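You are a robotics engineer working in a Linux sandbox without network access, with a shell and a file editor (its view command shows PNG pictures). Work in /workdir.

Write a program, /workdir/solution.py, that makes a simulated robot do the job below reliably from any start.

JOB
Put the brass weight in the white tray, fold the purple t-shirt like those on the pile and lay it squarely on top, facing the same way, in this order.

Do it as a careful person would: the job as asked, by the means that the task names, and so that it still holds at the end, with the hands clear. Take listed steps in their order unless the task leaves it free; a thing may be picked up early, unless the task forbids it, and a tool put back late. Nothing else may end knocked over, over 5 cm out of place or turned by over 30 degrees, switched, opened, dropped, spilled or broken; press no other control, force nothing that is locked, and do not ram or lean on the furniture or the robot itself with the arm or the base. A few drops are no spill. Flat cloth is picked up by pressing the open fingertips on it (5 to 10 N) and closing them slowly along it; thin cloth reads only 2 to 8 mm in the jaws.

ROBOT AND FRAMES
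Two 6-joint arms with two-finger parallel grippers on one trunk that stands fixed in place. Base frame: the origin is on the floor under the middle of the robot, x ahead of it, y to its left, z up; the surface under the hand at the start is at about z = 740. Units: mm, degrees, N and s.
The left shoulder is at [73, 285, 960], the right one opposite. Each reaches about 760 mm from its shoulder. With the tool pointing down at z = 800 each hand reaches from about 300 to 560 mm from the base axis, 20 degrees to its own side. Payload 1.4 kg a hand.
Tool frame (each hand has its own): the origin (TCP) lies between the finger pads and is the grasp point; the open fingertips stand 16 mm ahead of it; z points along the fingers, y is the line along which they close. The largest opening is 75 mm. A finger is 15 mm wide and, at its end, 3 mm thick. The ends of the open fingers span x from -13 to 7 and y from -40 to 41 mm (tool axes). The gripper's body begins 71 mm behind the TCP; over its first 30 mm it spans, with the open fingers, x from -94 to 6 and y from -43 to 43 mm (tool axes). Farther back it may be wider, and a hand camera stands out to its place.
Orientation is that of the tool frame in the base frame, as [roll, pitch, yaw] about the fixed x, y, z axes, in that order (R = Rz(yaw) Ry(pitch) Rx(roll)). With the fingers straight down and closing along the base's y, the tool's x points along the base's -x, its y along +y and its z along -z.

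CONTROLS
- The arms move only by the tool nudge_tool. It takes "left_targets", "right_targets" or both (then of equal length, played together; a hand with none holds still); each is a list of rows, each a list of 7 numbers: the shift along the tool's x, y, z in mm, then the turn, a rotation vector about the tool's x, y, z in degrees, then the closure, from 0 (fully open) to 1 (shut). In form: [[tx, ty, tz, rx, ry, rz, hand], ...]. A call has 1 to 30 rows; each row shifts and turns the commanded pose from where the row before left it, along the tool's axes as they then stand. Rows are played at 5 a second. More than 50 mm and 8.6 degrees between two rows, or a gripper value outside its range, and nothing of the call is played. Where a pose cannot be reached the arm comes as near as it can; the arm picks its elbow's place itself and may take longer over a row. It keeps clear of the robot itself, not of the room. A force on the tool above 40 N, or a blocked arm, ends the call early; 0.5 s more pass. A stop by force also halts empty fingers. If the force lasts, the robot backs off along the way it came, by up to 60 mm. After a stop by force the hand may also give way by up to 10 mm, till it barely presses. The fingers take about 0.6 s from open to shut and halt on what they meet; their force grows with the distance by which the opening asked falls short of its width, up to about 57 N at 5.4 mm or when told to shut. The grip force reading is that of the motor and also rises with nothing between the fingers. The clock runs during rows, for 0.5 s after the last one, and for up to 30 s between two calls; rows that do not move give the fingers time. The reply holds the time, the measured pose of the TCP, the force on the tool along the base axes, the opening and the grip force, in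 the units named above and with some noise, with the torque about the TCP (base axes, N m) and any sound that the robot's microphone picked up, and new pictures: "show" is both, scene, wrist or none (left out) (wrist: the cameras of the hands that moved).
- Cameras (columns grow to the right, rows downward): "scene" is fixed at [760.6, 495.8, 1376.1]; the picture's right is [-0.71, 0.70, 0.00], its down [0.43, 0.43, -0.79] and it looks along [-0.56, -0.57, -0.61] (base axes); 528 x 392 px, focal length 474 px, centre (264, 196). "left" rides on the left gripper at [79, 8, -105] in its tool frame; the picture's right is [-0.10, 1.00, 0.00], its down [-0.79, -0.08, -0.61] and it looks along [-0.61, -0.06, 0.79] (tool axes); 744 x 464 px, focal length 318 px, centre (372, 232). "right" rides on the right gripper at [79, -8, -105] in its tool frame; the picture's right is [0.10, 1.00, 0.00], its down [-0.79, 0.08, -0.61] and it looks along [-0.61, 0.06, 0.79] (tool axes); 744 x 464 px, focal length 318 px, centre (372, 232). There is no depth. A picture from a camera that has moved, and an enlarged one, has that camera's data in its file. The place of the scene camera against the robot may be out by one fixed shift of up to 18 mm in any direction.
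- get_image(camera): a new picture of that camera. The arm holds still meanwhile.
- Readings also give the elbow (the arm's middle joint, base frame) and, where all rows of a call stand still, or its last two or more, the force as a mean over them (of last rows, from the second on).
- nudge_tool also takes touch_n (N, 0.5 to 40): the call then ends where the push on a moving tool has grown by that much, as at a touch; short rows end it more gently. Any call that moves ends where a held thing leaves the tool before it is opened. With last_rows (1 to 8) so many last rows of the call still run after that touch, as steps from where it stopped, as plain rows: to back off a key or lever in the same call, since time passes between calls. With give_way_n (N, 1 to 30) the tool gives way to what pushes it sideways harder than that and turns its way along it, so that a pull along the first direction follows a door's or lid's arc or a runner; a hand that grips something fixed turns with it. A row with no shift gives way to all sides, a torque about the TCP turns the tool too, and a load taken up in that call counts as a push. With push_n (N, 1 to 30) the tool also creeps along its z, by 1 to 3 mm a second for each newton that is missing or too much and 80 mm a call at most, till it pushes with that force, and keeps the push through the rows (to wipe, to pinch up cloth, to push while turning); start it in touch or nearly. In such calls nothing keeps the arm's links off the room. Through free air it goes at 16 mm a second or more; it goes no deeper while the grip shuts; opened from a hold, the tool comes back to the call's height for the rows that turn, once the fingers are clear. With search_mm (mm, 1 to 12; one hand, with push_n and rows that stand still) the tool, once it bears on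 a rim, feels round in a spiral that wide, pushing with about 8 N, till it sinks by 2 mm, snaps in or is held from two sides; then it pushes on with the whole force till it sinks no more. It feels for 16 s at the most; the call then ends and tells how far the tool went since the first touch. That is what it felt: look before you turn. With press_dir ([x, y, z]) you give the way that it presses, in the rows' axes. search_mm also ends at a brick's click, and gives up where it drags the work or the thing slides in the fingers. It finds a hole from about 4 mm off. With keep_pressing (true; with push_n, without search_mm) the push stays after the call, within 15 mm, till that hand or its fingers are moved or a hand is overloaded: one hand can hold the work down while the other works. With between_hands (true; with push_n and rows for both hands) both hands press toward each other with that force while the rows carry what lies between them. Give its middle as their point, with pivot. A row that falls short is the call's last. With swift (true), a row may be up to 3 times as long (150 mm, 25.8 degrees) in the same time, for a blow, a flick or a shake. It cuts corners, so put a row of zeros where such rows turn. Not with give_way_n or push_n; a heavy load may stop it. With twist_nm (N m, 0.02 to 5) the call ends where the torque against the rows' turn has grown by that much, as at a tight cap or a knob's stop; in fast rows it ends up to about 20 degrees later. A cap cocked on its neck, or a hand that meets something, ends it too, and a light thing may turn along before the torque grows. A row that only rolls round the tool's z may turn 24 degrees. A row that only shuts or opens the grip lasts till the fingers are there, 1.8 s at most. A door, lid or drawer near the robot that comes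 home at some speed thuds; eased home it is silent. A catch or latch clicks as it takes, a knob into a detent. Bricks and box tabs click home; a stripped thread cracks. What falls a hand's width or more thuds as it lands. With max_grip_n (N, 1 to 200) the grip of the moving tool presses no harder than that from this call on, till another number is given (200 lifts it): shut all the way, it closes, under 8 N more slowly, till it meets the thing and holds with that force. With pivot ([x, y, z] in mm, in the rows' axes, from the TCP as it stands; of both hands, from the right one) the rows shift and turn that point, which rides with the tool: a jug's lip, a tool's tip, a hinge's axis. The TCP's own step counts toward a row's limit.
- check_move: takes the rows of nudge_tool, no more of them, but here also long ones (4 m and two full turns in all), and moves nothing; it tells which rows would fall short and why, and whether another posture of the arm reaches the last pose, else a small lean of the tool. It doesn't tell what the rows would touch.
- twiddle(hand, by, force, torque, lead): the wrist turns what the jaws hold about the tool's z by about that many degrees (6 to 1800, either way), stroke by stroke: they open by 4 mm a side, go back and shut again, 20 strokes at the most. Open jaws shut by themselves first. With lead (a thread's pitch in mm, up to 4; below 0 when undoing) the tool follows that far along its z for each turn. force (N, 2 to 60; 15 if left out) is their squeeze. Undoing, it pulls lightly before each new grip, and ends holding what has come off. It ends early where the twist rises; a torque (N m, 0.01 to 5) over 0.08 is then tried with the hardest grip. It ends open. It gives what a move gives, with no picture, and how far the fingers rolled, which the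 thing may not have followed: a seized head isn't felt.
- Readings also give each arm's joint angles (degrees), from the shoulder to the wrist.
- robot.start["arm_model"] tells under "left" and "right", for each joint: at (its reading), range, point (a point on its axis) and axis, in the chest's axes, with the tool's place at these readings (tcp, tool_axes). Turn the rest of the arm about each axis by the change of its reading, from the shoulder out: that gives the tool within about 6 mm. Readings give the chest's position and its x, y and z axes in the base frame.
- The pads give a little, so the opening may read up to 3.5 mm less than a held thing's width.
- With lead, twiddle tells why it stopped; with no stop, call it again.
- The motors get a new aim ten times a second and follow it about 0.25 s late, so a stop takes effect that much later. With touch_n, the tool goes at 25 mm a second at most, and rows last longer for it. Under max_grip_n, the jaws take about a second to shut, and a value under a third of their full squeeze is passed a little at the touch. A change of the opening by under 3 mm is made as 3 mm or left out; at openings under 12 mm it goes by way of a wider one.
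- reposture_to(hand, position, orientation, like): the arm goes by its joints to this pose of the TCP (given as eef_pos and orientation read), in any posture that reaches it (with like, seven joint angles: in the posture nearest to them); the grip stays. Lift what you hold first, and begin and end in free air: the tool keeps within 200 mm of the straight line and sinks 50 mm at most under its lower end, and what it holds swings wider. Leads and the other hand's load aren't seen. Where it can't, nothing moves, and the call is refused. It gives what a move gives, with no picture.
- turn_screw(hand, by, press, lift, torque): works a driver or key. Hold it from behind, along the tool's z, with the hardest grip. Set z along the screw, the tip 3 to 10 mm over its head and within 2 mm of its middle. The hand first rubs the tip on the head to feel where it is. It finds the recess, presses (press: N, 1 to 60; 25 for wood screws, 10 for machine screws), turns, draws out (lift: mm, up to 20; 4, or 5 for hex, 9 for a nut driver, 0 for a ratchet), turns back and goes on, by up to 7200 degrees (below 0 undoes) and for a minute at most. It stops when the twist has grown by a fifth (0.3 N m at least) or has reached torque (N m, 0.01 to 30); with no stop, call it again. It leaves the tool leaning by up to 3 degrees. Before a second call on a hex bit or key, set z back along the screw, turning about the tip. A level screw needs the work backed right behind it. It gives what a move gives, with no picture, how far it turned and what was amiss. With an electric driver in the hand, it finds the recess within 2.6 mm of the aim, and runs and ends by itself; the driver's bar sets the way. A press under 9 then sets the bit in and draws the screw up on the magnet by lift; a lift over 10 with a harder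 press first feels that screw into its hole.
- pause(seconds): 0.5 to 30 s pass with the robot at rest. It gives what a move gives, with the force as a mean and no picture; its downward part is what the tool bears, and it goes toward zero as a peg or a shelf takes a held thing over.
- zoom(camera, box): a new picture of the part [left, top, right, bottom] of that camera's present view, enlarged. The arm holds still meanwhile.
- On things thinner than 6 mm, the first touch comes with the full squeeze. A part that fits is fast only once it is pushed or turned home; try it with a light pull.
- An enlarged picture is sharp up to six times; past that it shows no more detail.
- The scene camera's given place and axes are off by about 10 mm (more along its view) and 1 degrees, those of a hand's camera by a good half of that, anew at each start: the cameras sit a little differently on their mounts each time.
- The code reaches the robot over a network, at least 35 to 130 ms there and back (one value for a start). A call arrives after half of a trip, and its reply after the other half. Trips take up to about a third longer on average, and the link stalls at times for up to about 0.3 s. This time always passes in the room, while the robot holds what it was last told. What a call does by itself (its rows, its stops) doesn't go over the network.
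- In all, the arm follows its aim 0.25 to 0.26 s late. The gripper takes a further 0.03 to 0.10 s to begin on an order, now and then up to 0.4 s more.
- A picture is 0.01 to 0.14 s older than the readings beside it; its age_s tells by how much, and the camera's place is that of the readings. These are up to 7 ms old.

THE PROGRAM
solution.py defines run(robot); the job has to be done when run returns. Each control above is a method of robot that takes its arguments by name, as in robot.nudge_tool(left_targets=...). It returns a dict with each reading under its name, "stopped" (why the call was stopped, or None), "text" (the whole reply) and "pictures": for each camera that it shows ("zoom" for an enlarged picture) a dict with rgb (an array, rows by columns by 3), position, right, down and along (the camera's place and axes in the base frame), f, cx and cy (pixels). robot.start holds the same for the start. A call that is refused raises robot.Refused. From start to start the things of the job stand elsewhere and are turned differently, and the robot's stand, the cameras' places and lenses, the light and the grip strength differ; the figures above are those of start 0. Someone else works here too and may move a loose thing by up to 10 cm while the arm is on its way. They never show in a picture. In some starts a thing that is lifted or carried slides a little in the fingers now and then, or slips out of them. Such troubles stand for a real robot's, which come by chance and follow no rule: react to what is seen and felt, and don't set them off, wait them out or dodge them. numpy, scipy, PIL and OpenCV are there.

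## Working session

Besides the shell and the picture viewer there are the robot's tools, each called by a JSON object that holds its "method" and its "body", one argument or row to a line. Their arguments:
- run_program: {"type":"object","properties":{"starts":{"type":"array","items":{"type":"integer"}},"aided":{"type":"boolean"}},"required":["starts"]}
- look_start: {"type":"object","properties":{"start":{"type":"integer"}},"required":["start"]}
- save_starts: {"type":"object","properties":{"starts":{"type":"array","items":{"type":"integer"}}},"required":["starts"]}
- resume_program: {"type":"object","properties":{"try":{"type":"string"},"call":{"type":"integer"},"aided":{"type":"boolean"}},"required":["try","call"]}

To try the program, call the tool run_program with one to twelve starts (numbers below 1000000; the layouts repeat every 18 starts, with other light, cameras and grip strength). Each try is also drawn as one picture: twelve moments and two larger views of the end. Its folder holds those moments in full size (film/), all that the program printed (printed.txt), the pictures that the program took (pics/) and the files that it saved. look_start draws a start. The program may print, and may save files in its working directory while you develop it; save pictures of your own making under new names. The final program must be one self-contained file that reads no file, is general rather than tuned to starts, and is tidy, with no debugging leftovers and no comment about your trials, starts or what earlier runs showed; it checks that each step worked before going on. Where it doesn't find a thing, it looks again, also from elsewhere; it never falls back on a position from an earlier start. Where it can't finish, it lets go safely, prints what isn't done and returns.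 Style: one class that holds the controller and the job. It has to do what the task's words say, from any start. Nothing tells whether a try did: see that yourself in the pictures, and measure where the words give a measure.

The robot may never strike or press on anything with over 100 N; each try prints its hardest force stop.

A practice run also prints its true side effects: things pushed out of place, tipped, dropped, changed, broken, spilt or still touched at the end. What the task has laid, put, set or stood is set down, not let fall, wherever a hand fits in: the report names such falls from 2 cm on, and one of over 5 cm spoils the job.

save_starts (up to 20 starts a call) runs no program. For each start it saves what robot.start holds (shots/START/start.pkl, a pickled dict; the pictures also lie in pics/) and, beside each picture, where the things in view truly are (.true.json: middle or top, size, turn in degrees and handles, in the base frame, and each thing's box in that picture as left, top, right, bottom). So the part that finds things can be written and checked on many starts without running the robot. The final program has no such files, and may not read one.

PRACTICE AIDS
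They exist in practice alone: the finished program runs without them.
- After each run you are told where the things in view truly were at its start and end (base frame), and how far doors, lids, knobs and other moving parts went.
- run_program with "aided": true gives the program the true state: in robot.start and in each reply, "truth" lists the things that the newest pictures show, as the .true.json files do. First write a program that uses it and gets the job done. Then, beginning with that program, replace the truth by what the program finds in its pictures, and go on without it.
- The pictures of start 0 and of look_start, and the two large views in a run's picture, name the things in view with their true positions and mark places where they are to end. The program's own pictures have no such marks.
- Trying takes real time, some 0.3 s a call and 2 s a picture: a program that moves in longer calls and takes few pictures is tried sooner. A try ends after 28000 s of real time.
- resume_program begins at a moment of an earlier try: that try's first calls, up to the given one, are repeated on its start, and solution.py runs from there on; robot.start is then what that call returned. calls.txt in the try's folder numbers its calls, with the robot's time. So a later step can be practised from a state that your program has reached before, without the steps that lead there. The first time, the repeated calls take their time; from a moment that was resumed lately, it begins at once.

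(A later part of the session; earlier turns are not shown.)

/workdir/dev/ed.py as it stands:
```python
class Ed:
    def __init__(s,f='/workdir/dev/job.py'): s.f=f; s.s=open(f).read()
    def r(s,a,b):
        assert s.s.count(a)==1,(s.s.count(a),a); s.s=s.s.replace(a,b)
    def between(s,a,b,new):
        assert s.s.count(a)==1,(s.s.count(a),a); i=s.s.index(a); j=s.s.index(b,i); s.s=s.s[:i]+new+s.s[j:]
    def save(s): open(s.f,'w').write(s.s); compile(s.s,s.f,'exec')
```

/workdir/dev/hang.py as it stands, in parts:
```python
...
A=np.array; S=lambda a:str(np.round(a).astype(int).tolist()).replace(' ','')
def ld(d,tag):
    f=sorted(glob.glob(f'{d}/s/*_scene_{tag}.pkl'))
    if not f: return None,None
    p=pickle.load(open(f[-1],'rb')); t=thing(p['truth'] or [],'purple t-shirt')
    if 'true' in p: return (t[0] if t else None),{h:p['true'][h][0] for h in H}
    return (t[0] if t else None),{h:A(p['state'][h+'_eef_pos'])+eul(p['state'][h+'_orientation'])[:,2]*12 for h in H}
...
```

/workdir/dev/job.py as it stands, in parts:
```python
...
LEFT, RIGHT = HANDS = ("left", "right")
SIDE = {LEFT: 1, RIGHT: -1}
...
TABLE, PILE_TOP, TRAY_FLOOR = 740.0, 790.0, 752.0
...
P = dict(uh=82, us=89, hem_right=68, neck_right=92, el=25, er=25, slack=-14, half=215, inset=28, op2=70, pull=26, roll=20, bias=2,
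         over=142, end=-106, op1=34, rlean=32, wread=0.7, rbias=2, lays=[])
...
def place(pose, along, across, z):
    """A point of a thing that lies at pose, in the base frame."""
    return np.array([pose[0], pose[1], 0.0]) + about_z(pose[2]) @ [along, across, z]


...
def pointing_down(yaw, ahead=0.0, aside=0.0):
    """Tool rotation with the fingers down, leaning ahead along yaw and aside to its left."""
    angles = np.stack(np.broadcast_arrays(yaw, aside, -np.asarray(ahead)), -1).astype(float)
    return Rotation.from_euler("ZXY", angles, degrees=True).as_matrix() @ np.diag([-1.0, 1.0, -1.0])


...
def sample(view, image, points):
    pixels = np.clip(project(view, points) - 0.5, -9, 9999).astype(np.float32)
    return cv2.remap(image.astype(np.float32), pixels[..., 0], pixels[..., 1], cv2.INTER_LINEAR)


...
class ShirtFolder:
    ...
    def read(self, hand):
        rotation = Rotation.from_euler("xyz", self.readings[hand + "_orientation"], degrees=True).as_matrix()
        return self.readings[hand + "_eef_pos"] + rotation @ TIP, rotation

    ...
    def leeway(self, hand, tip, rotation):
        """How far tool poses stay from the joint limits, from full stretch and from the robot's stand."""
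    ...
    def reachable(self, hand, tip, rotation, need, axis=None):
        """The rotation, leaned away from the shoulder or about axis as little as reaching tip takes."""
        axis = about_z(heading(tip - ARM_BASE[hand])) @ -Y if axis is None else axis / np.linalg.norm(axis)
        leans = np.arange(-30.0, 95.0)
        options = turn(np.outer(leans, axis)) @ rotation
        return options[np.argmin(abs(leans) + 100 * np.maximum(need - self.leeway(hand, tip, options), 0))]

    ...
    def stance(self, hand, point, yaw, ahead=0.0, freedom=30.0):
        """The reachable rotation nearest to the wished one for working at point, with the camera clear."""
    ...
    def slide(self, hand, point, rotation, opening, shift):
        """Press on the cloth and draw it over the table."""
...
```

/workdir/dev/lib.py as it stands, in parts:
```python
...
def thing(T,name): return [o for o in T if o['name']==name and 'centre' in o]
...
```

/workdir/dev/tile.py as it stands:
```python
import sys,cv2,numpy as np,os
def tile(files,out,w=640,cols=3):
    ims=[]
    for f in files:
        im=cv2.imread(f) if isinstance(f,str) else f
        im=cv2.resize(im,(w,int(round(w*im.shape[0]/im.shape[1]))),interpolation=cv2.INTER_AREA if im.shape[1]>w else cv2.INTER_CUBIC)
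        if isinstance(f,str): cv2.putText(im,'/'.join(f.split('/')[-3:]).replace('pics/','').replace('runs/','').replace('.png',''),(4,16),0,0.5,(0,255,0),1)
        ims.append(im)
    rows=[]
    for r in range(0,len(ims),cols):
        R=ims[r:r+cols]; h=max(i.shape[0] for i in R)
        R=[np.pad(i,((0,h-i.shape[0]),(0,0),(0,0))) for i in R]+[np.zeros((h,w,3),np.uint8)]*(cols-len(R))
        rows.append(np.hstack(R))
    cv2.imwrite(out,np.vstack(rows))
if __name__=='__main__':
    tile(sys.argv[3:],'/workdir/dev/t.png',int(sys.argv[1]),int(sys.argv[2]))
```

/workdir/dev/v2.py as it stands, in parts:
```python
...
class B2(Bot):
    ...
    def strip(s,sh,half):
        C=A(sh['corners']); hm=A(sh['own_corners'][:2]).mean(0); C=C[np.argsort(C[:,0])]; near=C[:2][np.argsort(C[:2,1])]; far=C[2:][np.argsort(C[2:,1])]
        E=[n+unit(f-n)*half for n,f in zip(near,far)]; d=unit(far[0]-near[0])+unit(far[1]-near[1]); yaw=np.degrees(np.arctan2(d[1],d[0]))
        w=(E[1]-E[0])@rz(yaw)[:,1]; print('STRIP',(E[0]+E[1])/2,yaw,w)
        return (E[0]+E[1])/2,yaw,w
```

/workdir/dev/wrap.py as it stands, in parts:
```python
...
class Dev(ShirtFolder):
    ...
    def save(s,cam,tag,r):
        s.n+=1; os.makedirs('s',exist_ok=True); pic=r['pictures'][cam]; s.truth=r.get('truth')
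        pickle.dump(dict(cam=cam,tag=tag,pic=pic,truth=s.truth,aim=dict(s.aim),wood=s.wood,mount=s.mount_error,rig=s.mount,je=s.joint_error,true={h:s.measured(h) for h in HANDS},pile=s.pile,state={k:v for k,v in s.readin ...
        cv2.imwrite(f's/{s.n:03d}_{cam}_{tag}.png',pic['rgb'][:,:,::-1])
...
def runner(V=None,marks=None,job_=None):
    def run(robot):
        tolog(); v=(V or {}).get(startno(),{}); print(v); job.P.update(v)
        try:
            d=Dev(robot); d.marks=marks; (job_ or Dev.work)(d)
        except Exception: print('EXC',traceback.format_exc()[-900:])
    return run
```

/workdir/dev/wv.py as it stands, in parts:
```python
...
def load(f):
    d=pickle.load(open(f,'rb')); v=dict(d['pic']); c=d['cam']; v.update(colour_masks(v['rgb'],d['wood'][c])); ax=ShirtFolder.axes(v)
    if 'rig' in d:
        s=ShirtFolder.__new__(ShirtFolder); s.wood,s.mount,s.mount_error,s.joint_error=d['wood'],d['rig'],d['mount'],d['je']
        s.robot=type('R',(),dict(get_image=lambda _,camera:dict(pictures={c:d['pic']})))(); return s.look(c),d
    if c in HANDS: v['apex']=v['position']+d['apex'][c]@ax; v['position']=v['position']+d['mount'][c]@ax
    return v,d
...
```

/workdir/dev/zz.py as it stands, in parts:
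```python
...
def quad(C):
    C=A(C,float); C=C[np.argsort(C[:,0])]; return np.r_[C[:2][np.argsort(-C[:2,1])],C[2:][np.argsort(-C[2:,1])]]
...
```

View /workdir/dev/t.png

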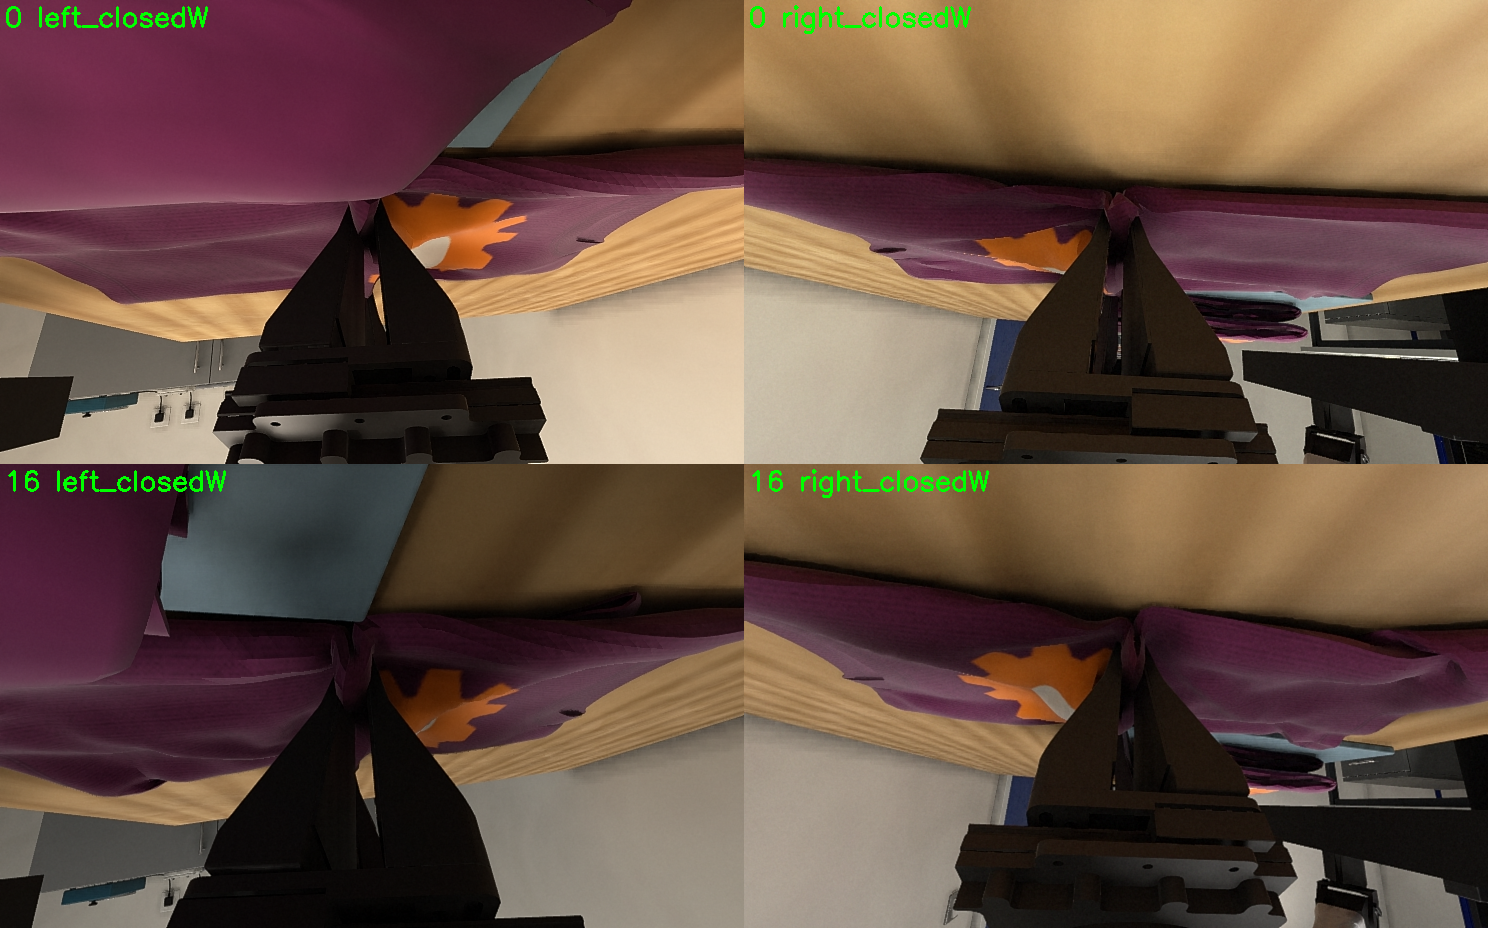

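```bash
cd /workdir; cat > dev/slip.py <<'E'
import sys,glob,re; sys.path.insert(0,'/workdir/dev')
from zz import *
np.set_printoptions(precision=2,suppress=True,linewidth=200)
rows=[]
for run in sys.argv[1].split(','):
  for d in sorted(glob.glob(f'/workdir/runs/{run}_start*')):
    s,_=ld(d,'strip'); fc=glob.glob(d+'/s/*_scene_closed.pkl')
    if not s or not fc: continue
    pc=pickle.load(open(sorted(fc)[0],'rb')); c=thing(pc['truth'],'purple t-shirt')[0]
    pp=pickle.load(open([f for f in sorted(glob.glob(d+'/s/*_right_pinch.pkl')) if f<sorted(fc)[0]][-1],'rb')); txt=open(d+'/log.txt').read()
    Qs=quad(s['corners']); dd=Qs[2]+Qs[3]-Qs[0]-Qs[1]; R=rz(np.degrees(np.arctan2(dd[1],dd[0]))); g=lambda p:((A(p)-s['neck'])@R)[...,:2]; D=(g(quad(c['corners']))-g(Qs))[:,0]
    h=re.findall(r'NOTE half (\w) (\S+) (\S+)',txt)
    for i,hand in enumerate(H):
        (t0,r0),(t1,r1)=pp['true'][hand],pc['true'][hand]; y=R.T@r0[:,1]; y*=np.sign(y[0]); dx=((t1-t0)@R); op=pp['state'][hand+'_gripper_width']; half=(op-7)/2
        fr=.84*D[2+i]+.16*D[3-i]; re_=.82*D[i]+.18*D[1-i]; ins=[b for x,a,b in h if x=='LR'[i]][-1]
        y1=R.T@r1[:,1]; y1*=np.sign(y1[0]); ya=R.T@pp['aim'][hand][1][:,1]; ya*=np.sign(ya[0])
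        rows.append((d[14:],hand[0],fr+half-dx[0],half+dx[0]-re_,-np.degrees(y[2]),-np.degrees(y1[2]),-np.degrees(ya[2]),np.degrees(y[1])*(1-2*i),pp['state'][hand+'_contact_force'][2],float(ins) if ins!='None' else 30,len(h)/2,dx[0],t0[2]))
names='frontslip rearslip frontdown frontdown1 aimdown frontout F inset n dx z'.split()
for hd in 'lr':
    M=A([r[2:] for r in rows if r[1]==hd]); print(hd,names); print(' mean',M.mean(0)); print(' std ',M.std(0)); print(' corrF',np.corrcoef(M.T)[0]); print(' corrR',np.corrcoef(M.T)[1])
if len(sys.argv)>2:
  for r in sorted(rows,key=lambda r:-r[2])[:14]: print(r[0],r[1],A(r[2:]).round(1))
E
python dev/slip.py 024,025,026 v 2>/dev/null
```

```text
l ['frontslip', 'rearslip', 'frontdown', 'frontdown1', 'aimdown', 'frontout', 'F', 'inset', 'n', 'dx', 'z']
 mean [  4.68   1.2   -2.29  -3.08  -1.51   7.52   5.8   29.85   3.19   4.44 754.75]
 std  [5.45 3.44 1.39 1.34 1.46 3.33 0.86 2.66 1.16 2.31 2.67]
 corrF [ 1.   -0.27 -0.7  -0.64 -0.67  0.26 -0.24  0.11  0.08 -0.13  0.23]
 corrR [-0.27  1.    0.    0.01 -0.03  0.22  0.21  0.13 -0.08  0.04 -0.19]
r ['frontslip', 'rearslip', 'frontdown', 'frontdown1', 'aimdown', 'frontout', 'F', 'inset', 'n', 'dx', 'z']
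 mean [  0.69   1.91  -0.62  -1.56   0.     5.36   8.19  28.11   3.19   5.09 750.65]
 std  [4.31 2.99 0.15 0.62 0.   0.72 1.7  2.82 1.16 2.6  2.24]
 corrF [ 1.    0.05 -0.04  0.03 -0.11 -0.31 -0.21 -0.25 -0.12 -0.12 -0.23]
 corrR [ 0.05  1.   -0.46 -0.11  0.02 -0.31  0.04  0.09  0.09  0.02  0.3 ]
025_start6 l [ 17.5   0.6  -5.3  -5.5  -4.3   5.7   6.   32.    3.    1.1 755.8]
025_start7 r [ 15.1   0.6  -0.5  -1.3  -0.    5.3   7.2  25.    2.    4.  748.3]
025_start3 l [ 13.7  -7.2  -2.4  -3.   -1.3   4.9   4.   31.    2.    3.1 753.8]
024_start14 l [ 10.3   1.9  -3.6  -5.3  -3.6  10.1   7.9  30.    4.   10.4 755.1]
025_start4 l [  9.3   4.7  -1.6  -2.2  -0.6   9.4   5.1  33.    2.    5.2 754.4]
024_start3 l [  8.7   3.5  -4.3  -4.8  -3.5  14.8   5.   30.    5.    4.4 755.5]
024_start4 l [  8.2   1.   -3.9  -5.   -3.5  14.5   5.8  30.    3.    6.9 755.7]
026_start14 l [  8.   -0.8  -1.4  -2.9  -0.6   4.7   6.4  27.    2.    6.4 754.5]
024_start0 r [  7.9   1.3  -0.6  -1.6   0.    3.2   5.9  22.    5.    4.7 747.5]
026_start9 l [  7.8   2.2  -1.8  -2.1  -0.7   6.    5.4  32.    4.    3.2 756.7]
025_start15 l [  7.8   2.5  -1.8  -2.1  -1.3   5.4   4.9  32.    2.    0.7 751. ]
024_start11 l [  7.8   3.5  -4.8  -5.1  -4.1  14.2   5.7  30.    4.    1.6 758.3]
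024_start16 l [  7.7   0.3  -4.4  -5.7  -4.2   9.4   6.2  23.    4.    9.5 751.2]
024_start2 l [  7.6   4.1  -4.8  -5.1  -3.7   5.6   4.8  28.    3.    2.6 753.8]
```

```bash
cd /workdir; cat > /tmp/a.py <<'E'
import sys; sys.path.insert(0,'/workdir/dev')
from wv import *
s=ShirtFolder.__new__(ShirtFolder); s.joint_error={h:np.zeros(6) for h in HANDS}; s.holds=lambda h:False
print(pointing_down(-85,22,3)[:,1],pointing_down(85,22,3)[:,1])
for y in (-135,-160,-180,-200):
    print(y,*[f"| x{x}: "+str([next((l for l in range(0,60) if s.leeway(LEFT,np.array([x+215,y+12+58,728.]),pointing_down(-85+sw,l,-1))>6),99) for sw in (0,10,20)]) for x in (190,210,230,260,298)])
for x in (170,190,210,260): print(x,[round(s.leeway(RIGHT,np.array([x+215,y-50,728.]),pointing_down(85,32,1))) for y in (-120,-200)],[round(s.leeway(RIGHT,np.array([x+80-40,y,728.]),pointing_down(0))) for y in (-120,-200)])
v,d=load(glob.glob('/workdir/runs/026_start16/s/*right_measure_strip.pkl')[0])
x,y=np.mgrid[60:300:2,-330:-290:10].astype(float); m=sample(v,v['ground'],np.dstack([x,y,0*x+740])).mean(1); print('table edge',x[m.argmax(),0])
E
python /tmp/a.py; grep -h -A12 "^bring" runs/026_start{16,6}/log.txt | grep "^slide\|^press\|^rise" | cut -c1-120
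```

```text
[1.  0.1 0.1] [-1.   0.1  0.1]
-135 | x190: [4, 5, 5] | x210: [8, 8, 8] | x230: [12, 12, 12] | x260: [19, 18, 17] | x298: [30, 26, 25]
-160 | x190: [9, 9, 9] | x210: [13, 13, 12] | x230: [17, 16, 16] | x260: [24, 22, 21] | x298: [34, 31, 28]
-180 | x190: [13, 13, 13] | x210: [17, 16, 16] | x230: [21, 20, 19] | x260: [28, 26, 24] | x298: [38, 34, 31]
-200 | x190: [17, 17, 16] | x210: [21, 20, 19] | x230: [25, 23, 22] | x260: [32, 29, 28] | x298: [42, 37, 35]
170 [49, 32] [-56, -56]
190 [48, 32] [-36, -36]
210 [47, 33] [-16, -16]
260 [46, 33] [34, 34]
table edge 258.0
slide        t=84 n=5 gap=108 | r [ 344 -182  795] d=[4 0 5] tilt=1 F=[ 0 -1  2] w=75.0 g=0
press        t=87 n=10 gap=108 | r [ 344 -181  749] d=[ 4  1 18] tilt=1 F=[-2 -2 12] w=75.0 g=0
slide        t=87 n=1 gap=115 | r [ 344 -181  750] d=[ 4  1 13] tilt=1 F=[ 0  0 10] w=75.0 g=0
slide        t=89 n=3 gap=118 | r [ 336 -179  750] d=[31  3 13] tilt=5 F=[5 0 9] w=75.0 g=0
slide        t=90 n=3 gap=120 | r [ 314 -176  750] d=[35  6 13] tilt=6 F=[ 6  1 10] w=75.0 g=0
slide        t=91 n=3 gap=117 | r [ 317 -177  750] d=[ 3 -1 13] tilt=1 F=[-3 -2  9] w=75.0 g=0
rise         t=93 n=5 gap=86 | r [ 312 -180  874] d=[-2 -3 -6] tilt=1 F=[-2 -1 -2] w=75.0 g=0
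```

```bash
cd /workdir; grep -B2 -A2 ENDED runs/026_start9/log.txt runs/024_start11/log.txt -h | cut -c1-190; grep -h "gap=(-" runs/02[56]_start*/log.txt | cut -c1-60 | head; cat > /tmp/e.py <<'E'
import sys; sys.path.insert(0,'/workdir/dev')
from ed import Ed
e=Ed()
e.r("uh=82, us=89, hem_right=68, neck_right=92","uh=79, us=86, hem_right=68, neck_right=94")
e.r("inset=28","inset=29")
e.r("rbias=2, lays=[])","rbias=0, hyaw=89, tilt=1.5)")
e.r('''            grips[hand] = point, self.stance(hand, point - 8 * SIDE[hand] * left, strip[2] - 85 * SIDE[hand], lean, 12)
''','''            # The finger on the collar's side has more cloth to draw, so it is set a little lower.
            rotation = pointing_down(strip[2] - P['hyaw'] * SIDE[hand], lean, -P['tilt'] * SIDE[hand])
            grips[hand] = point, self.reachable(hand, point - 12 * Z, rotation, 12, rotation[:, 1] * -1)
''')
e.r("rotation[:, 1] * -1","-rotation[:, 1]")
e.r('''        way = next(way for way in range(0, 400, 5)
                   if self.leeway(LEFT, place(strip, 215 - way, 60, TABLE - 12), pointing_down(-85, 22)) > 6)
        if way <= 15:
            return strip
        way = min(way, 50)
        self.slide(RIGHT, place(strip, 80, 0, TABLE), pointing_down(0), 75, -way * X)
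''','''        way = next(way for way in range(0, 400, 5)
                   if self.leeway(LEFT, place(strip, 215 - way, 65, TABLE - 12), pointing_down(-90, 22)) > 10)
        if way <= 15:
            return strip
        way = min(way, strip[0] - 205)
        self.slide(RIGHT, place(strip, 95, 5, TABLE), pointing_down(0), 75, -way * X)
''')
e.r("range(len(P['lays']) + 1)","range(2)")
e.r('''            if attempt == len(P['lays']):
                break
            twist, aside = P['lays'][attempt]
''','''            if attempt == 1 or offset is None or abs(offset + 4).max() < 13:
                break
            end, twist = end - np.clip((offset[0] + 4) / 2, -10, 10), -np.clip((offset[1] + 4) / 5, -9, 9)
''')
e.save()
E
python /tmp/e.py; cat > solution.py <<'E'
import sys; sys.path.insert(0,'/workdir/dev')
from wrap import runner
run=runner({},marks=('strip','closed','over','landed','end'))
E
python -c "import solution"
```

```text
fold_sides   t=68 n=12 gap=82 | l [303 -71 766] d=[ 16 -10  10] tilt=39 F=[ 2 -2 -1] w=2.9 g=53 | r [676 -52 760] d=[-8 -1  4] tilt=45 F=[-11  -4   4] w=2.9 g=53
fold_sides   t=72 n=1 gap=82 | l [298 -68 764] d=[11 -7  8] tilt=38 F=[ 0 -1  0] w=29.8 g=0 | r [675 -52 760] d=[-9 -1  4] tilt=44 F=[ 0 -1  0] w=29.8 g=0
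ENDED short []
fold_sides   t=73 n=1 gap=80 | l [298 -68 764] d=[1 0 0] tilt=38 F=[0 0 0] w=29.8 g=0 | r [675 -52 760] d=[0 0 0] tilt=44 F=[0 0 0] w=29.8 g=0
fold_sides   t=74 n=2 gap=83 | l [300 -41 830] d=[ 3 -3 -3] tilt=38 F=[ 2 -4 -1] w=29.9 g=0 | r [672 -46 812] d=[ -3  -4 -17] tilt=43 F=[-6 -2 -1] w=29.8 g=0
--
LOOK landed {'centre': [500, 126, 804], 'corners': [[410, 212, 811], [418, 28, 804], [602, 43, 803], [597, 230, 793]], 'top_z': 834, 'own_corners': [[591, 172, 804], [588, 87, 811], [555, 13
lay_on_pile  t=122 n=1 gap=33 | l [422 189 814] d=[ 0 -4 -2] tilt=29 F=[1 0 0] w=30.4 g=0 | r [426  62 819] d=[ 7 11  3] tilt=35 F=[0 0 1] w=30.1 g=0
ENDED short []
lay_on_pile  t=122 n=1 gap=(25, 'ha', 'ha') | l [422 189 814] d=[0 0 0] tilt=29 F=[ 0 -1  0] w=30.4 g=0 | r [426  62 819] d=[0 0 0] tilt=35 F=[ 0 -1 -1] w=30.1 g=0
lay_on_pile  t=124 n=3 gap=49 | l [398 226 900] d=[-4 -3 -5] tilt=28 F=[ 0  0 -3] w=30.4 g=0 | r [406  19 898] d=[  0  -3 -11] tilt=34 F=[ 3  3 -1] w=30.1 g=0
press        t=78 n=10 gap=(-7, 'ha', 'ha') | l [477 -72 750
pinch        t=92 n=12 gap=(-7, 'ha', 'ha') | l [483 -79 751
press        t=85 n=10 gap=(-1, 'ha', 'ha') | l [475 -73 752
pinch        t=100 n=12 gap=(-1, 'ha', 'ha') | l [480 -79 75
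press        t=84 n=10 gap=(-5, 'ha', 'ha') | l [482 -68 752
press        t=87 n=12 gap=(-1, 'ha', 'ha') | r [ 485 -181  
press        t=97 n=10 gap=(-4, 'ha', 'ha') | l [ 461 -114  
pinch        t=112 n=12 gap=(-4, 'ha', 'ha') | l [ 468 -122 
press        t=85 n=11 gap=(-5, 'ha', 'ha') | l [479 -80 757
press        t=88 n=12 gap=(-5, 'ha', 'ha') | l [484 -81 758
```

{"method": "run_program", "body": {
  "starts": [18,20,21,22,23,24,25,27,29,32,33,34],
  "aided": true
}}

```text
start 18: the program ran to its end; ended at 139 s after 102 calls; force stops 0; side effects: none; picture: runs/027_start18/film.png
truly, at the start (base frame, mm): brass weight middle [332.0, -154.0, 757.0], turned 71.0 degrees; white tray top [392.0, 241.0, 752.0], turned 90.0 degrees; purple t-shirt middle [479.0, -355.0, 742.0], its own corners (two of the hem, then the upper outer ends) [[248.0, -188.0, 742.0], [248.0, -521.0, 742.0], [594.0, -607.0, 743.0], [594.0, -103.0, 743.0]], the middle of its top edge [682.0, -355.0, 742.0], 100% lying open; folded purple t-shirt middle [388.0, 68.0, 779.0], turned -88.0 degrees; folded purple t-shirt middle [398.0, 73.0, 758.0], turned -91.0 degrees; shirt pile board middle [384.0, 123.0, 744.0], turned -90.0 degrees; white tray middle [392.0, 241.0, 759.0], turned -90.0 degrees
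truly, at the end (base frame, mm): brass weight middle [396.0, 242.0, 769.0], turned 121.0 degrees; white tray top [392.0, 241.0, 752.0], turned 90.0 degrees; purple t-shirt middle [371.0, 69.0, 804.0], its own corners (two of the hem, then the upper outer ends) [[448.0, 74.0, 811.0], [455.0, 48.0, 806.0], [426.0, 84.0, 804.0], [427.0, 23.0, 814.0]], the middle of its top edge [482.0, 76.0, 791.0], 28% lying open; folded purple t-shirt middle [390.0, 70.0, 779.0], turned -89.0 degrees; folded purple t-shirt middle [399.0, 73.0, 758.0], turned -91.0 degrees; shirt pile board middle [384.0, 123.0, 744.0], turned -90.0 degrees; white tray middle [392.0, 241.0, 759.0], turned -90.0 degrees

start 20: the program ran to its end; ended at 131 s after 94 calls; force stops 0; side effects: none; picture: runs/027_start20/film.png
truly, at the start (base frame, mm): brass weight middle [299.0, -107.0, 757.0], turned 85.0 degrees; white tray top [378.0, 251.0, 752.0], turned 90.0 degrees; purple t-shirt middle [479.0, -305.0, 742.0], its own corners (two of the hem, then the upper outer ends) [[248.0, -138.0, 742.0], [248.0, -471.0, 742.0], [594.0, -557.0, 743.0], [594.0, -53.0, 743.0]], the middle of its top edge [682.0, -305.0, 742.0], 100% lying open; folded purple t-shirt middle [373.0, 79.0, 779.0], turned -88.0 degrees; folded purple t-shirt middle [383.0, 83.0, 758.0], turned -91.0 degrees; shirt pile board middle [370.0, 133.0, 744.0], turned -90.0 degrees; white tray middle [378.0, 251.0, 759.0], turned -90.0 degrees
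truly, at the end (base frame, mm): brass weight middle [383.0, 249.0, 769.0], turned 135.0 degrees; white tray top [378.0, 251.0, 752.0], turned 90.0 degrees; purple t-shirt middle [350.0, 85.0, 803.0], its own corners (two of the hem, then the upper outer ends) [[432.0, 104.0, 802.0], [439.0, 52.0, 798.0], [408.0, 90.0, 802.0], [410.0, 37.0, 805.0]], the middle of its top edge [463.0, 87.0, 791.0], 28% lying open; folded purple t-shirt middle [373.0, 79.0, 779.0], turned -89.0 degrees; folded purple t-shirt middle [384.0, 83.0, 758.0], turned -91.0 degrees; shirt pile board middle [370.0, 133.0, 744.0], turned -90.0 degrees; white tray middle [378.0, 251.0, 759.0], turned -90.0 degrees

start 21: the program ran to its end; ended at 151 s after 114 calls; force stops 0; side effects: none; picture: runs/027_start21/film.png
truly, at the start (base frame, mm): brass weight middle [297.0, -169.0, 757.0], turned 67.0 degrees; white tray top [501.0, 200.0, 752.0], turned 93.0 degrees; purple t-shirt middle [530.0, -405.0, 742.0], its own corners (two of the hem, then the upper outer ends) [[298.0, -238.0, 742.0], [298.0, -571.0, 742.0], [644.0, -657.0, 743.0], [644.0, -152.0, 743.0]], the middle of its top edge [732.0, -405.0, 742.0], 100% lying open; folded purple t-shirt middle [505.0, 27.0, 779.0], turned -86.0 degrees; folded purple t-shirt middle [517.0, 34.0, 758.0], turned -88.0 degrees; shirt pile board middle [499.0, 82.0, 744.0], turned -87.0 degrees; white tray middle [501.0, 200.0, 759.0], turned -87.0 degrees
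truly, at the end (base frame, mm): brass weight middle [510.0, 202.0, 769.0], turned 120.0 degrees; white tray top [501.0, 200.0, 752.0], turned 93.0 degrees; purple t-shirt middle [479.0, 21.0, 805.0], its own corners (two of the hem, then the upper outer ends) [[547.0, 46.0, 796.0], [531.0, 13.0, 793.0], [527.0, 17.0, 798.0], [547.0, -32.0, 812.0]], the middle of its top edge [590.0, 32.0, 791.0], 27% lying open; folded purple t-shirt middle [505.0, 27.0, 779.0], turned -86.0 degrees; folded purple t-shirt middle [517.0, 34.0, 758.0], turned -88.0 degrees; shirt pile board middle [499.0, 82.0, 744.0], turned -87.0 degrees; white tray middle [501.0, 200.0, 759.0], turned -87.0 degrees

start 22: the program ran to its end; ended at 131 s after 109 calls; force stops 0; side effects: none; picture: runs/027_start22/film.png
truly, at the start (base frame, mm): brass weight middle [471.0, -148.0, 757.0], turned 90.0 degrees; white tray top [526.0, 241.0, 752.0], turned 83.0 degrees; purple t-shirt middle [579.0, -355.0, 742.0], its own corners (two of the hem, then the upper outer ends) [[348.0, -188.0, 742.0], [348.0, -521.0, 742.0], [694.0, -607.0, 743.0], [694.0, -103.0, 743.0]], the middle of its top edge [782.0, -355.0, 742.0], 100% lying open; folded purple t-shirt middle [499.0, 71.0, 779.0], turned -96.0 degrees; folded purple t-shirt middle [509.0, 68.0, 758.0], turned -99.0 degrees; shirt pile board middle [503.0, 125.0, 744.0], turned -97.0 degrees; white tray middle [526.0, 241.0, 759.0], turned -97.0 degrees
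truly, at the end (base frame, mm): brass weight middle [547.0, 243.0, 769.0], turned 133.0 degrees; white tray top [526.0, 241.0, 752.0], turned 83.0 degrees; purple t-shirt middle [479.0, 71.0, 804.0], its own corners (two of the hem, then the upper outer ends) [[562.0, 84.0, 804.0], [564.0, 15.0, 798.0], [533.0, 74.0, 794.0], [514.0, 11.0, 806.0]], the middle of its top edge [585.0, 65.0, 791.0], 27% lying open; folded purple t-shirt middle [499.0, 71.0, 779.0], turned -96.0 degrees; folded purple t-shirt middle [509.0, 68.0, 758.0], turned -99.0 degrees; shirt pile board middle [503.0, 125.0, 744.0], turned -97.0 degrees; white tray middle [526.0, 241.0, 759.0], turned -97.0 degrees

start 23: the program ran to its end; ended at 145 s after 104 calls; force stops 0; side effects: none; picture: runs/027_start23/film.png
truly, at the start (base frame, mm): brass weight middle [386.0, -4.0, 757.0], turned 71.0 degrees; white tray top [494.0, 399.0, 752.0], turned 86.0 degrees; purple t-shirt middle [579.0, -205.0, 742.0], its own corners (two of the hem, then the upper outer ends) [[348.0, -38.0, 742.0], [348.0, -371.0, 742.0], [694.0, -457.0, 743.0], [694.0, 47.0, 743.0]], the middle of its top edge [782.0, -205.0, 742.0], 100% lying open; folded purple t-shirt middle [476.0, 228.0, 779.0], turned -93.0 degrees; folded purple t-shirt middle [486.0, 227.0, 758.0], turned -96.0 degrees; shirt pile board middle [477.0, 282.0, 744.0], turned -94.0 degrees
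truly, at the end (base frame, mm): brass weight middle [500.0, 403.0, 769.0], turned 126.0 degrees; white tray top [494.0, 399.0, 752.0], turned 86.0 degrees; purple t-shirt middle [455.0, 235.0, 804.0], its own corners (two of the hem, then the upper outer ends) [[535.0, 261.0, 796.0], [544.0, 218.0, 803.0], [497.0, 256.0, 801.0], [495.0, 171.0, 813.0]], the middle of its top edge [569.0, 226.0, 791.0], 27% lying open; folded purple t-shirt middle [476.0, 228.0, 779.0], turned -93.0 degrees; folded purple t-shirt middle [486.0, 228.0, 758.0], turned -96.0 degrees; shirt pile board middle [477.0, 282.0, 744.0], turned -94.0 degrees; white tray middle [494.0, 399.0, 759.0], turned -94.0 degrees

start 24: the program ran to its end; ended at 134 s after 107 calls; force stops 0; side effects: none; picture: runs/027_start24/film.png
truly, at the start (base frame, mm): brass weight middle [300.0, -155.0, 757.0], turned 108.0 degrees; white tray top [461.0, 235.0, 752.0], turned 93.0 degrees; purple t-shirt middle [479.0, -355.0, 742.0], its own corners (two of the hem, then the upper outer ends) [[248.0, -188.0, 742.0], [248.0, -521.0, 742.0], [594.0, -607.0, 743.0], [594.0, -103.0, 743.0]], the middle of its top edge [682.0, -355.0, 742.0], 100% lying open; folded purple t-shirt middle [464.0, 62.0, 779.0], turned -86.0 degrees; folded purple t-shirt middle [477.0, 69.0, 758.0], turned -89.0 degrees; shirt pile board middle [459.0, 117.0, 744.0], turned -87.0 degrees; white tray middle [461.0, 235.0, 759.0], turned -87.0 degrees
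truly, at the end (base frame, mm): brass weight middle [467.0, 234.0, 769.0], turned 160.0 degrees; white tray top [461.0, 235.0, 752.0], turned 93.0 degrees; purple t-shirt middle [442.0, 62.0, 804.0], its own corners (two of the hem, then the upper outer ends) [[516.0, 73.0, 799.0], [520.0, 57.0, 800.0], [504.0, 61.0, 804.0], [502.0, 8.0, 812.0]], the middle of its top edge [554.0, 66.0, 791.0], 27% lying open; folded purple t-shirt middle [465.0, 62.0, 779.0], turned -86.0 degrees; folded purple t-shirt middle [477.0, 69.0, 758.0], turned -88.0 degrees; shirt pile board middle [459.0, 117.0, 744.0], turned -87.0 degrees; white tray middle [461.0, 235.0, 759.0], turned -87.0 degrees

start 25: the program ran to its end; ended at 127 s after 99 calls; force stops 0; side effects: none; picture: runs/027_start25/film.png
truly, at the start (base frame, mm): brass weight middle [277.0, -24.0, 757.0], turned 107.0 degrees; white tray top [347.0, 320.0, 752.0], turned 90.0 degrees; purple t-shirt middle [429.0, -255.0, 742.0], its own corners (two of the hem, then the upper outer ends) [[198.0, -88.0, 742.0], [198.0, -421.0, 742.0], [544.0, -507.0, 743.0], [544.0, -2.0, 743.0]], the middle of its top edge [632.0, -255.0, 742.0], 100% lying open; folded purple t-shirt middle [344.0, 148.0, 779.0], turned -88.0 degrees; folded purple t-shirt middle [354.0, 152.0, 758.0], turned -91.0 degrees; shirt pile board middle [340.0, 202.0, 744.0], turned -90.0 degrees; white tray middle [347.0, 320.0, 759.0], turned -90.0 degrees
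truly, at the end (base frame, mm): brass weight middle [353.0, 324.0, 769.0], turned 169.0 degrees; white tray top [347.0, 320.0, 752.0], turned 90.0 degrees; purple t-shirt middle [324.0, 154.0, 803.0], its own corners (two of the hem, then the upper outer ends) [[413.0, 180.0, 796.0], [411.0, 87.0, 794.0], [386.0, 108.0, 801.0], [369.0, 117.0, 818.0]], the middle of its top edge [437.0, 166.0, 791.0], 29% lying open; folded purple t-shirt middle [344.0, 148.0, 779.0], turned -88.0 degrees; folded purple t-shirt middle [354.0, 152.0, 758.0], turned -91.0 degrees; shirt pile board middle [340.0, 202.0, 744.0], turned -90.0 degrees; white tray middle [347.0, 320.0, 759.0], turned -90.0 degrees

start 27: the program ran to its end; ended at 110 s after 89 calls; force stops 0; side effects: none; picture: runs/027_start27/film.png
truly, at the start (base frame, mm): brass weight middle [387.0, -109.0, 757.0], turned 84.0 degrees; white tray top [380.0, 245.0, 752.0], turned 89.0 degrees; purple t-shirt middle [479.0, -305.0, 742.0], its own corners (two of the hem, then the upper outer ends) [[248.0, -138.0, 742.0], [248.0, -471.0, 742.0], [594.0, -557.0, 743.0], [594.0, -53.0, 743.0]], the middle of its top edge [682.0, -305.0, 742.0], 100% lying open; folded purple t-shirt middle [373.0, 72.0, 779.0], turned -89.0 degrees; folded purple t-shirt middle [383.0, 76.0, 758.0], turned -92.0 degrees; shirt pile board middle [370.0, 127.0, 744.0], turned -91.0 degrees; white tray middle [380.0, 245.0, 759.0], turned -91.0 degrees
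truly, at the end (base frame, mm): brass weight middle [382.0, 244.0, 769.0], turned 124.0 degrees; white tray top [380.0, 245.0, 752.0], turned 89.0 degrees; purple t-shirt middle [353.0, 80.0, 804.0], its own corners (two of the hem, then the upper outer ends) [[431.0, 95.0, 800.0], [437.0, 53.0, 801.0], [409.0, 107.0, 809.0], [408.0, 28.0, 815.0]], the middle of its top edge [467.0, 78.0, 791.0], 29% lying open; folded purple t-shirt middle [373.0, 73.0, 779.0], turned -90.0 degrees; folded purple t-shirt middle [383.0, 76.0, 758.0], turned -92.0 degrees; shirt pile board middle [370.0, 127.0, 744.0], turned -91.0 degrees; white tray middle [380.0, 245.0, 759.0], turned -91.0 degrees

start 29: the program ran to its end; ended at 139 s after 106 calls; force stops 0; side effects: none; picture: runs/027_start29/film.png
truly, at the start (base frame, mm): brass weight middle [460.0, -69.0, 757.0], turned 61.0 degrees; white tray top [530.0, 293.0, 752.0], turned 88.0 degrees; purple t-shirt middle [579.0, -305.0, 742.0], its own corners (two of the hem, then the upper outer ends) [[348.0, -138.0, 742.0], [348.0, -471.0, 742.0], [694.0, -557.0, 743.0], [694.0, -53.0, 743.0]], the middle of its top edge [782.0, -305.0, 742.0], 100% lying open; folded purple t-shirt middle [517.0, 121.0, 779.0], turned -91.0 degrees; folded purple t-shirt middle [527.0, 123.0, 758.0], turned -94.0 degrees; shirt pile board middle [517.0, 176.0, 744.0], turned -92.0 degrees; white tray middle [530.0, 293.0, 759.0], turned -92.0 degrees
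truly, at the end (base frame, mm): brass weight middle [542.0, 291.0, 769.0], turned 101.0 degrees; white tray top [530.0, 293.0, 752.0], turned 88.0 degrees; purple t-shirt middle [499.0, 121.0, 803.0], its own corners (two of the hem, then the upper outer ends) [[594.0, 150.0, 799.0], [574.0, 51.0, 806.0], [551.0, 78.0, 801.0], [539.0, 80.0, 815.0]], the middle of its top edge [611.0, 133.0, 791.0], 29% lying open; folded purple t-shirt middle [515.0, 121.0, 779.0], turned -91.0 degrees; folded purple t-shirt middle [525.0, 122.0, 758.0], turned -94.0 degrees; shirt pile board middle [517.0, 176.0, 744.0], turned -92.0 degrees; white tray middle [530.0, 293.0, 759.0], turned -92.0 degrees

start 32: the program ran to its end; ended at 119 s after 99 calls; force stops 0; side effects: none; picture: runs/027_start32/film.png
truly, at the start (base frame, mm): brass weight middle [244.0, -25.0, 757.0], turned 96.0 degrees; white tray top [434.0, 233.0, 752.0], turned 98.0 degrees; purple t-shirt middle [479.0, -355.0, 742.0], its own corners (two of the hem, then the upper outer ends) [[248.0, -188.0, 742.0], [248.0, -521.0, 742.0], [594.0, -607.0, 743.0], [594.0, -103.0, 743.0]], the middle of its top edge [682.0, -355.0, 742.0], 100% lying open; folded purple t-shirt middle [453.0, 62.0, 779.0], turned -81.0 degrees; folded purple t-shirt middle [464.0, 73.0, 758.0], turned -83.0 degrees; shirt pile board middle [442.0, 115.0, 744.0], turned -82.0 degrees; white tray middle [434.0, 233.0, 759.0], turned -82.0 degrees
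truly, at the end (base frame, mm): brass weight middle [436.0, 231.0, 769.0], turned 146.0 degrees; white tray top [434.0, 233.0, 752.0], turned 98.0 degrees; purple t-shirt middle [429.0, 61.0, 805.0], its own corners (two of the hem, then the upper outer ends) [[504.0, 91.0, 799.0], [482.0, 49.0, 802.0], [475.0, 119.0, 804.0], [499.0, 29.0, 802.0]], the middle of its top edge [544.0, 72.0, 791.0], 28% lying open; folded purple t-shirt middle [453.0, 62.0, 779.0], turned -81.0 degrees; folded purple t-shirt middle [464.0, 73.0, 758.0], turned -83.0 degrees; shirt pile board middle [442.0, 115.0, 744.0], turned -82.0 degrees; white tray middle [434.0, 233.0, 759.0], turned -82.0 degrees

start 33: the program ran to its end; ended at 135 s after 107 calls; force stops 0; side effects: none; picture: runs/027_start33/film.png
truly, at the start (base frame, mm): brass weight middle [334.0, -147.0, 757.0], turned 86.0 degrees; white tray top [420.0, 207.0, 752.0], turned 95.0 degrees; purple t-shirt middle [529.0, -355.0, 742.0], its own corners (two of the hem, then the upper outer ends) [[298.0, -188.0, 742.0], [298.0, -521.0, 742.0], [644.0, -607.0, 743.0], [644.0, -103.0, 743.0]], the middle of its top edge [732.0, -355.0, 742.0], 100% lying open; folded purple t-shirt middle [429.0, 34.0, 779.0], turned -84.0 degrees; folded purple t-shirt middle [441.0, 43.0, 758.0], turned -87.0 degrees; shirt pile board middle [422.0, 88.0, 744.0], turned -85.0 degrees; white tray middle [420.0, 207.0, 759.0], turned -85.0 degrees
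truly, at the end (base frame, mm): brass weight middle [429.0, 203.0, 769.0], turned 131.0 degrees; white tray top [420.0, 207.0, 752.0], turned 95.0 degrees; purple t-shirt middle [412.0, 37.0, 804.0], its own corners (two of the hem, then the upper outer ends) [[492.0, 61.0, 798.0], [491.0, 10.0, 794.0], [482.0, 48.0, 798.0], [469.0, -2.0, 813.0]], the middle of its top edge [511.0, 60.0, 795.0], 27% lying open; folded purple t-shirt middle [429.0, 34.0, 779.0], turned -84.0 degrees; folded purple t-shirt middle [441.0, 43.0, 758.0], turned -86.0 degrees; shirt pile board middle [422.0, 88.0, 744.0], turned -85.0 degrees; white tray middle [420.0, 207.0, 759.0], turned -85.0 degrees

start 34: the program ran to its end; ended at 133 s after 104 calls; force stops 0; side effects: none; picture: runs/027_start34/film.png
truly, at the start (base frame, mm): brass weight middle [306.0, -137.0, 757.0], turned 93.0 degrees; white tray top [413.0, 226.0, 752.0], turned 80.0 degrees; purple t-shirt middle [479.0, -355.0, 742.0], its own corners (two of the hem, then the upper outer ends) [[248.0, -188.0, 742.0], [248.0, -521.0, 742.0], [594.0, -607.0, 743.0], [594.0, -103.0, 743.0]], the middle of its top edge [682.0, -355.0, 742.0], 100% lying open; folded purple t-shirt middle [377.0, 57.0, 779.0], turned -99.0 degrees; folded purple t-shirt middle [387.0, 53.0, 758.0], turned -101.0 degrees; shirt pile board middle [384.0, 111.0, 744.0], turned -100.0 degrees; white tray middle [413.0, 226.0, 759.0], turned -100.0 degrees
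truly, at the end (base frame, mm): brass weight middle [422.0, 227.0, 769.0], turned 143.0 degrees; white tray top [413.0, 226.0, 752.0], turned 80.0 degrees; purple t-shirt middle [359.0, 60.0, 804.0], its own corners (two of the hem, then the upper outer ends) [[441.0, 56.0, 805.0], [434.0, 40.0, 809.0], [420.0, 62.0, 806.0], [404.0, -2.0, 807.0]], the middle of its top edge [467.0, 45.0, 792.0], 27% lying open; folded purple t-shirt middle [378.0, 57.0, 779.0], turned -99.0 degrees; folded purple t-shirt middle [388.0, 53.0, 758.0], turned -101.0 degrees; shirt pile board middle [384.0, 111.0, 744.0], turned -100.0 degrees; white tray middle [413.0, 226.0, 759.0], turned -100.0 degrees
```

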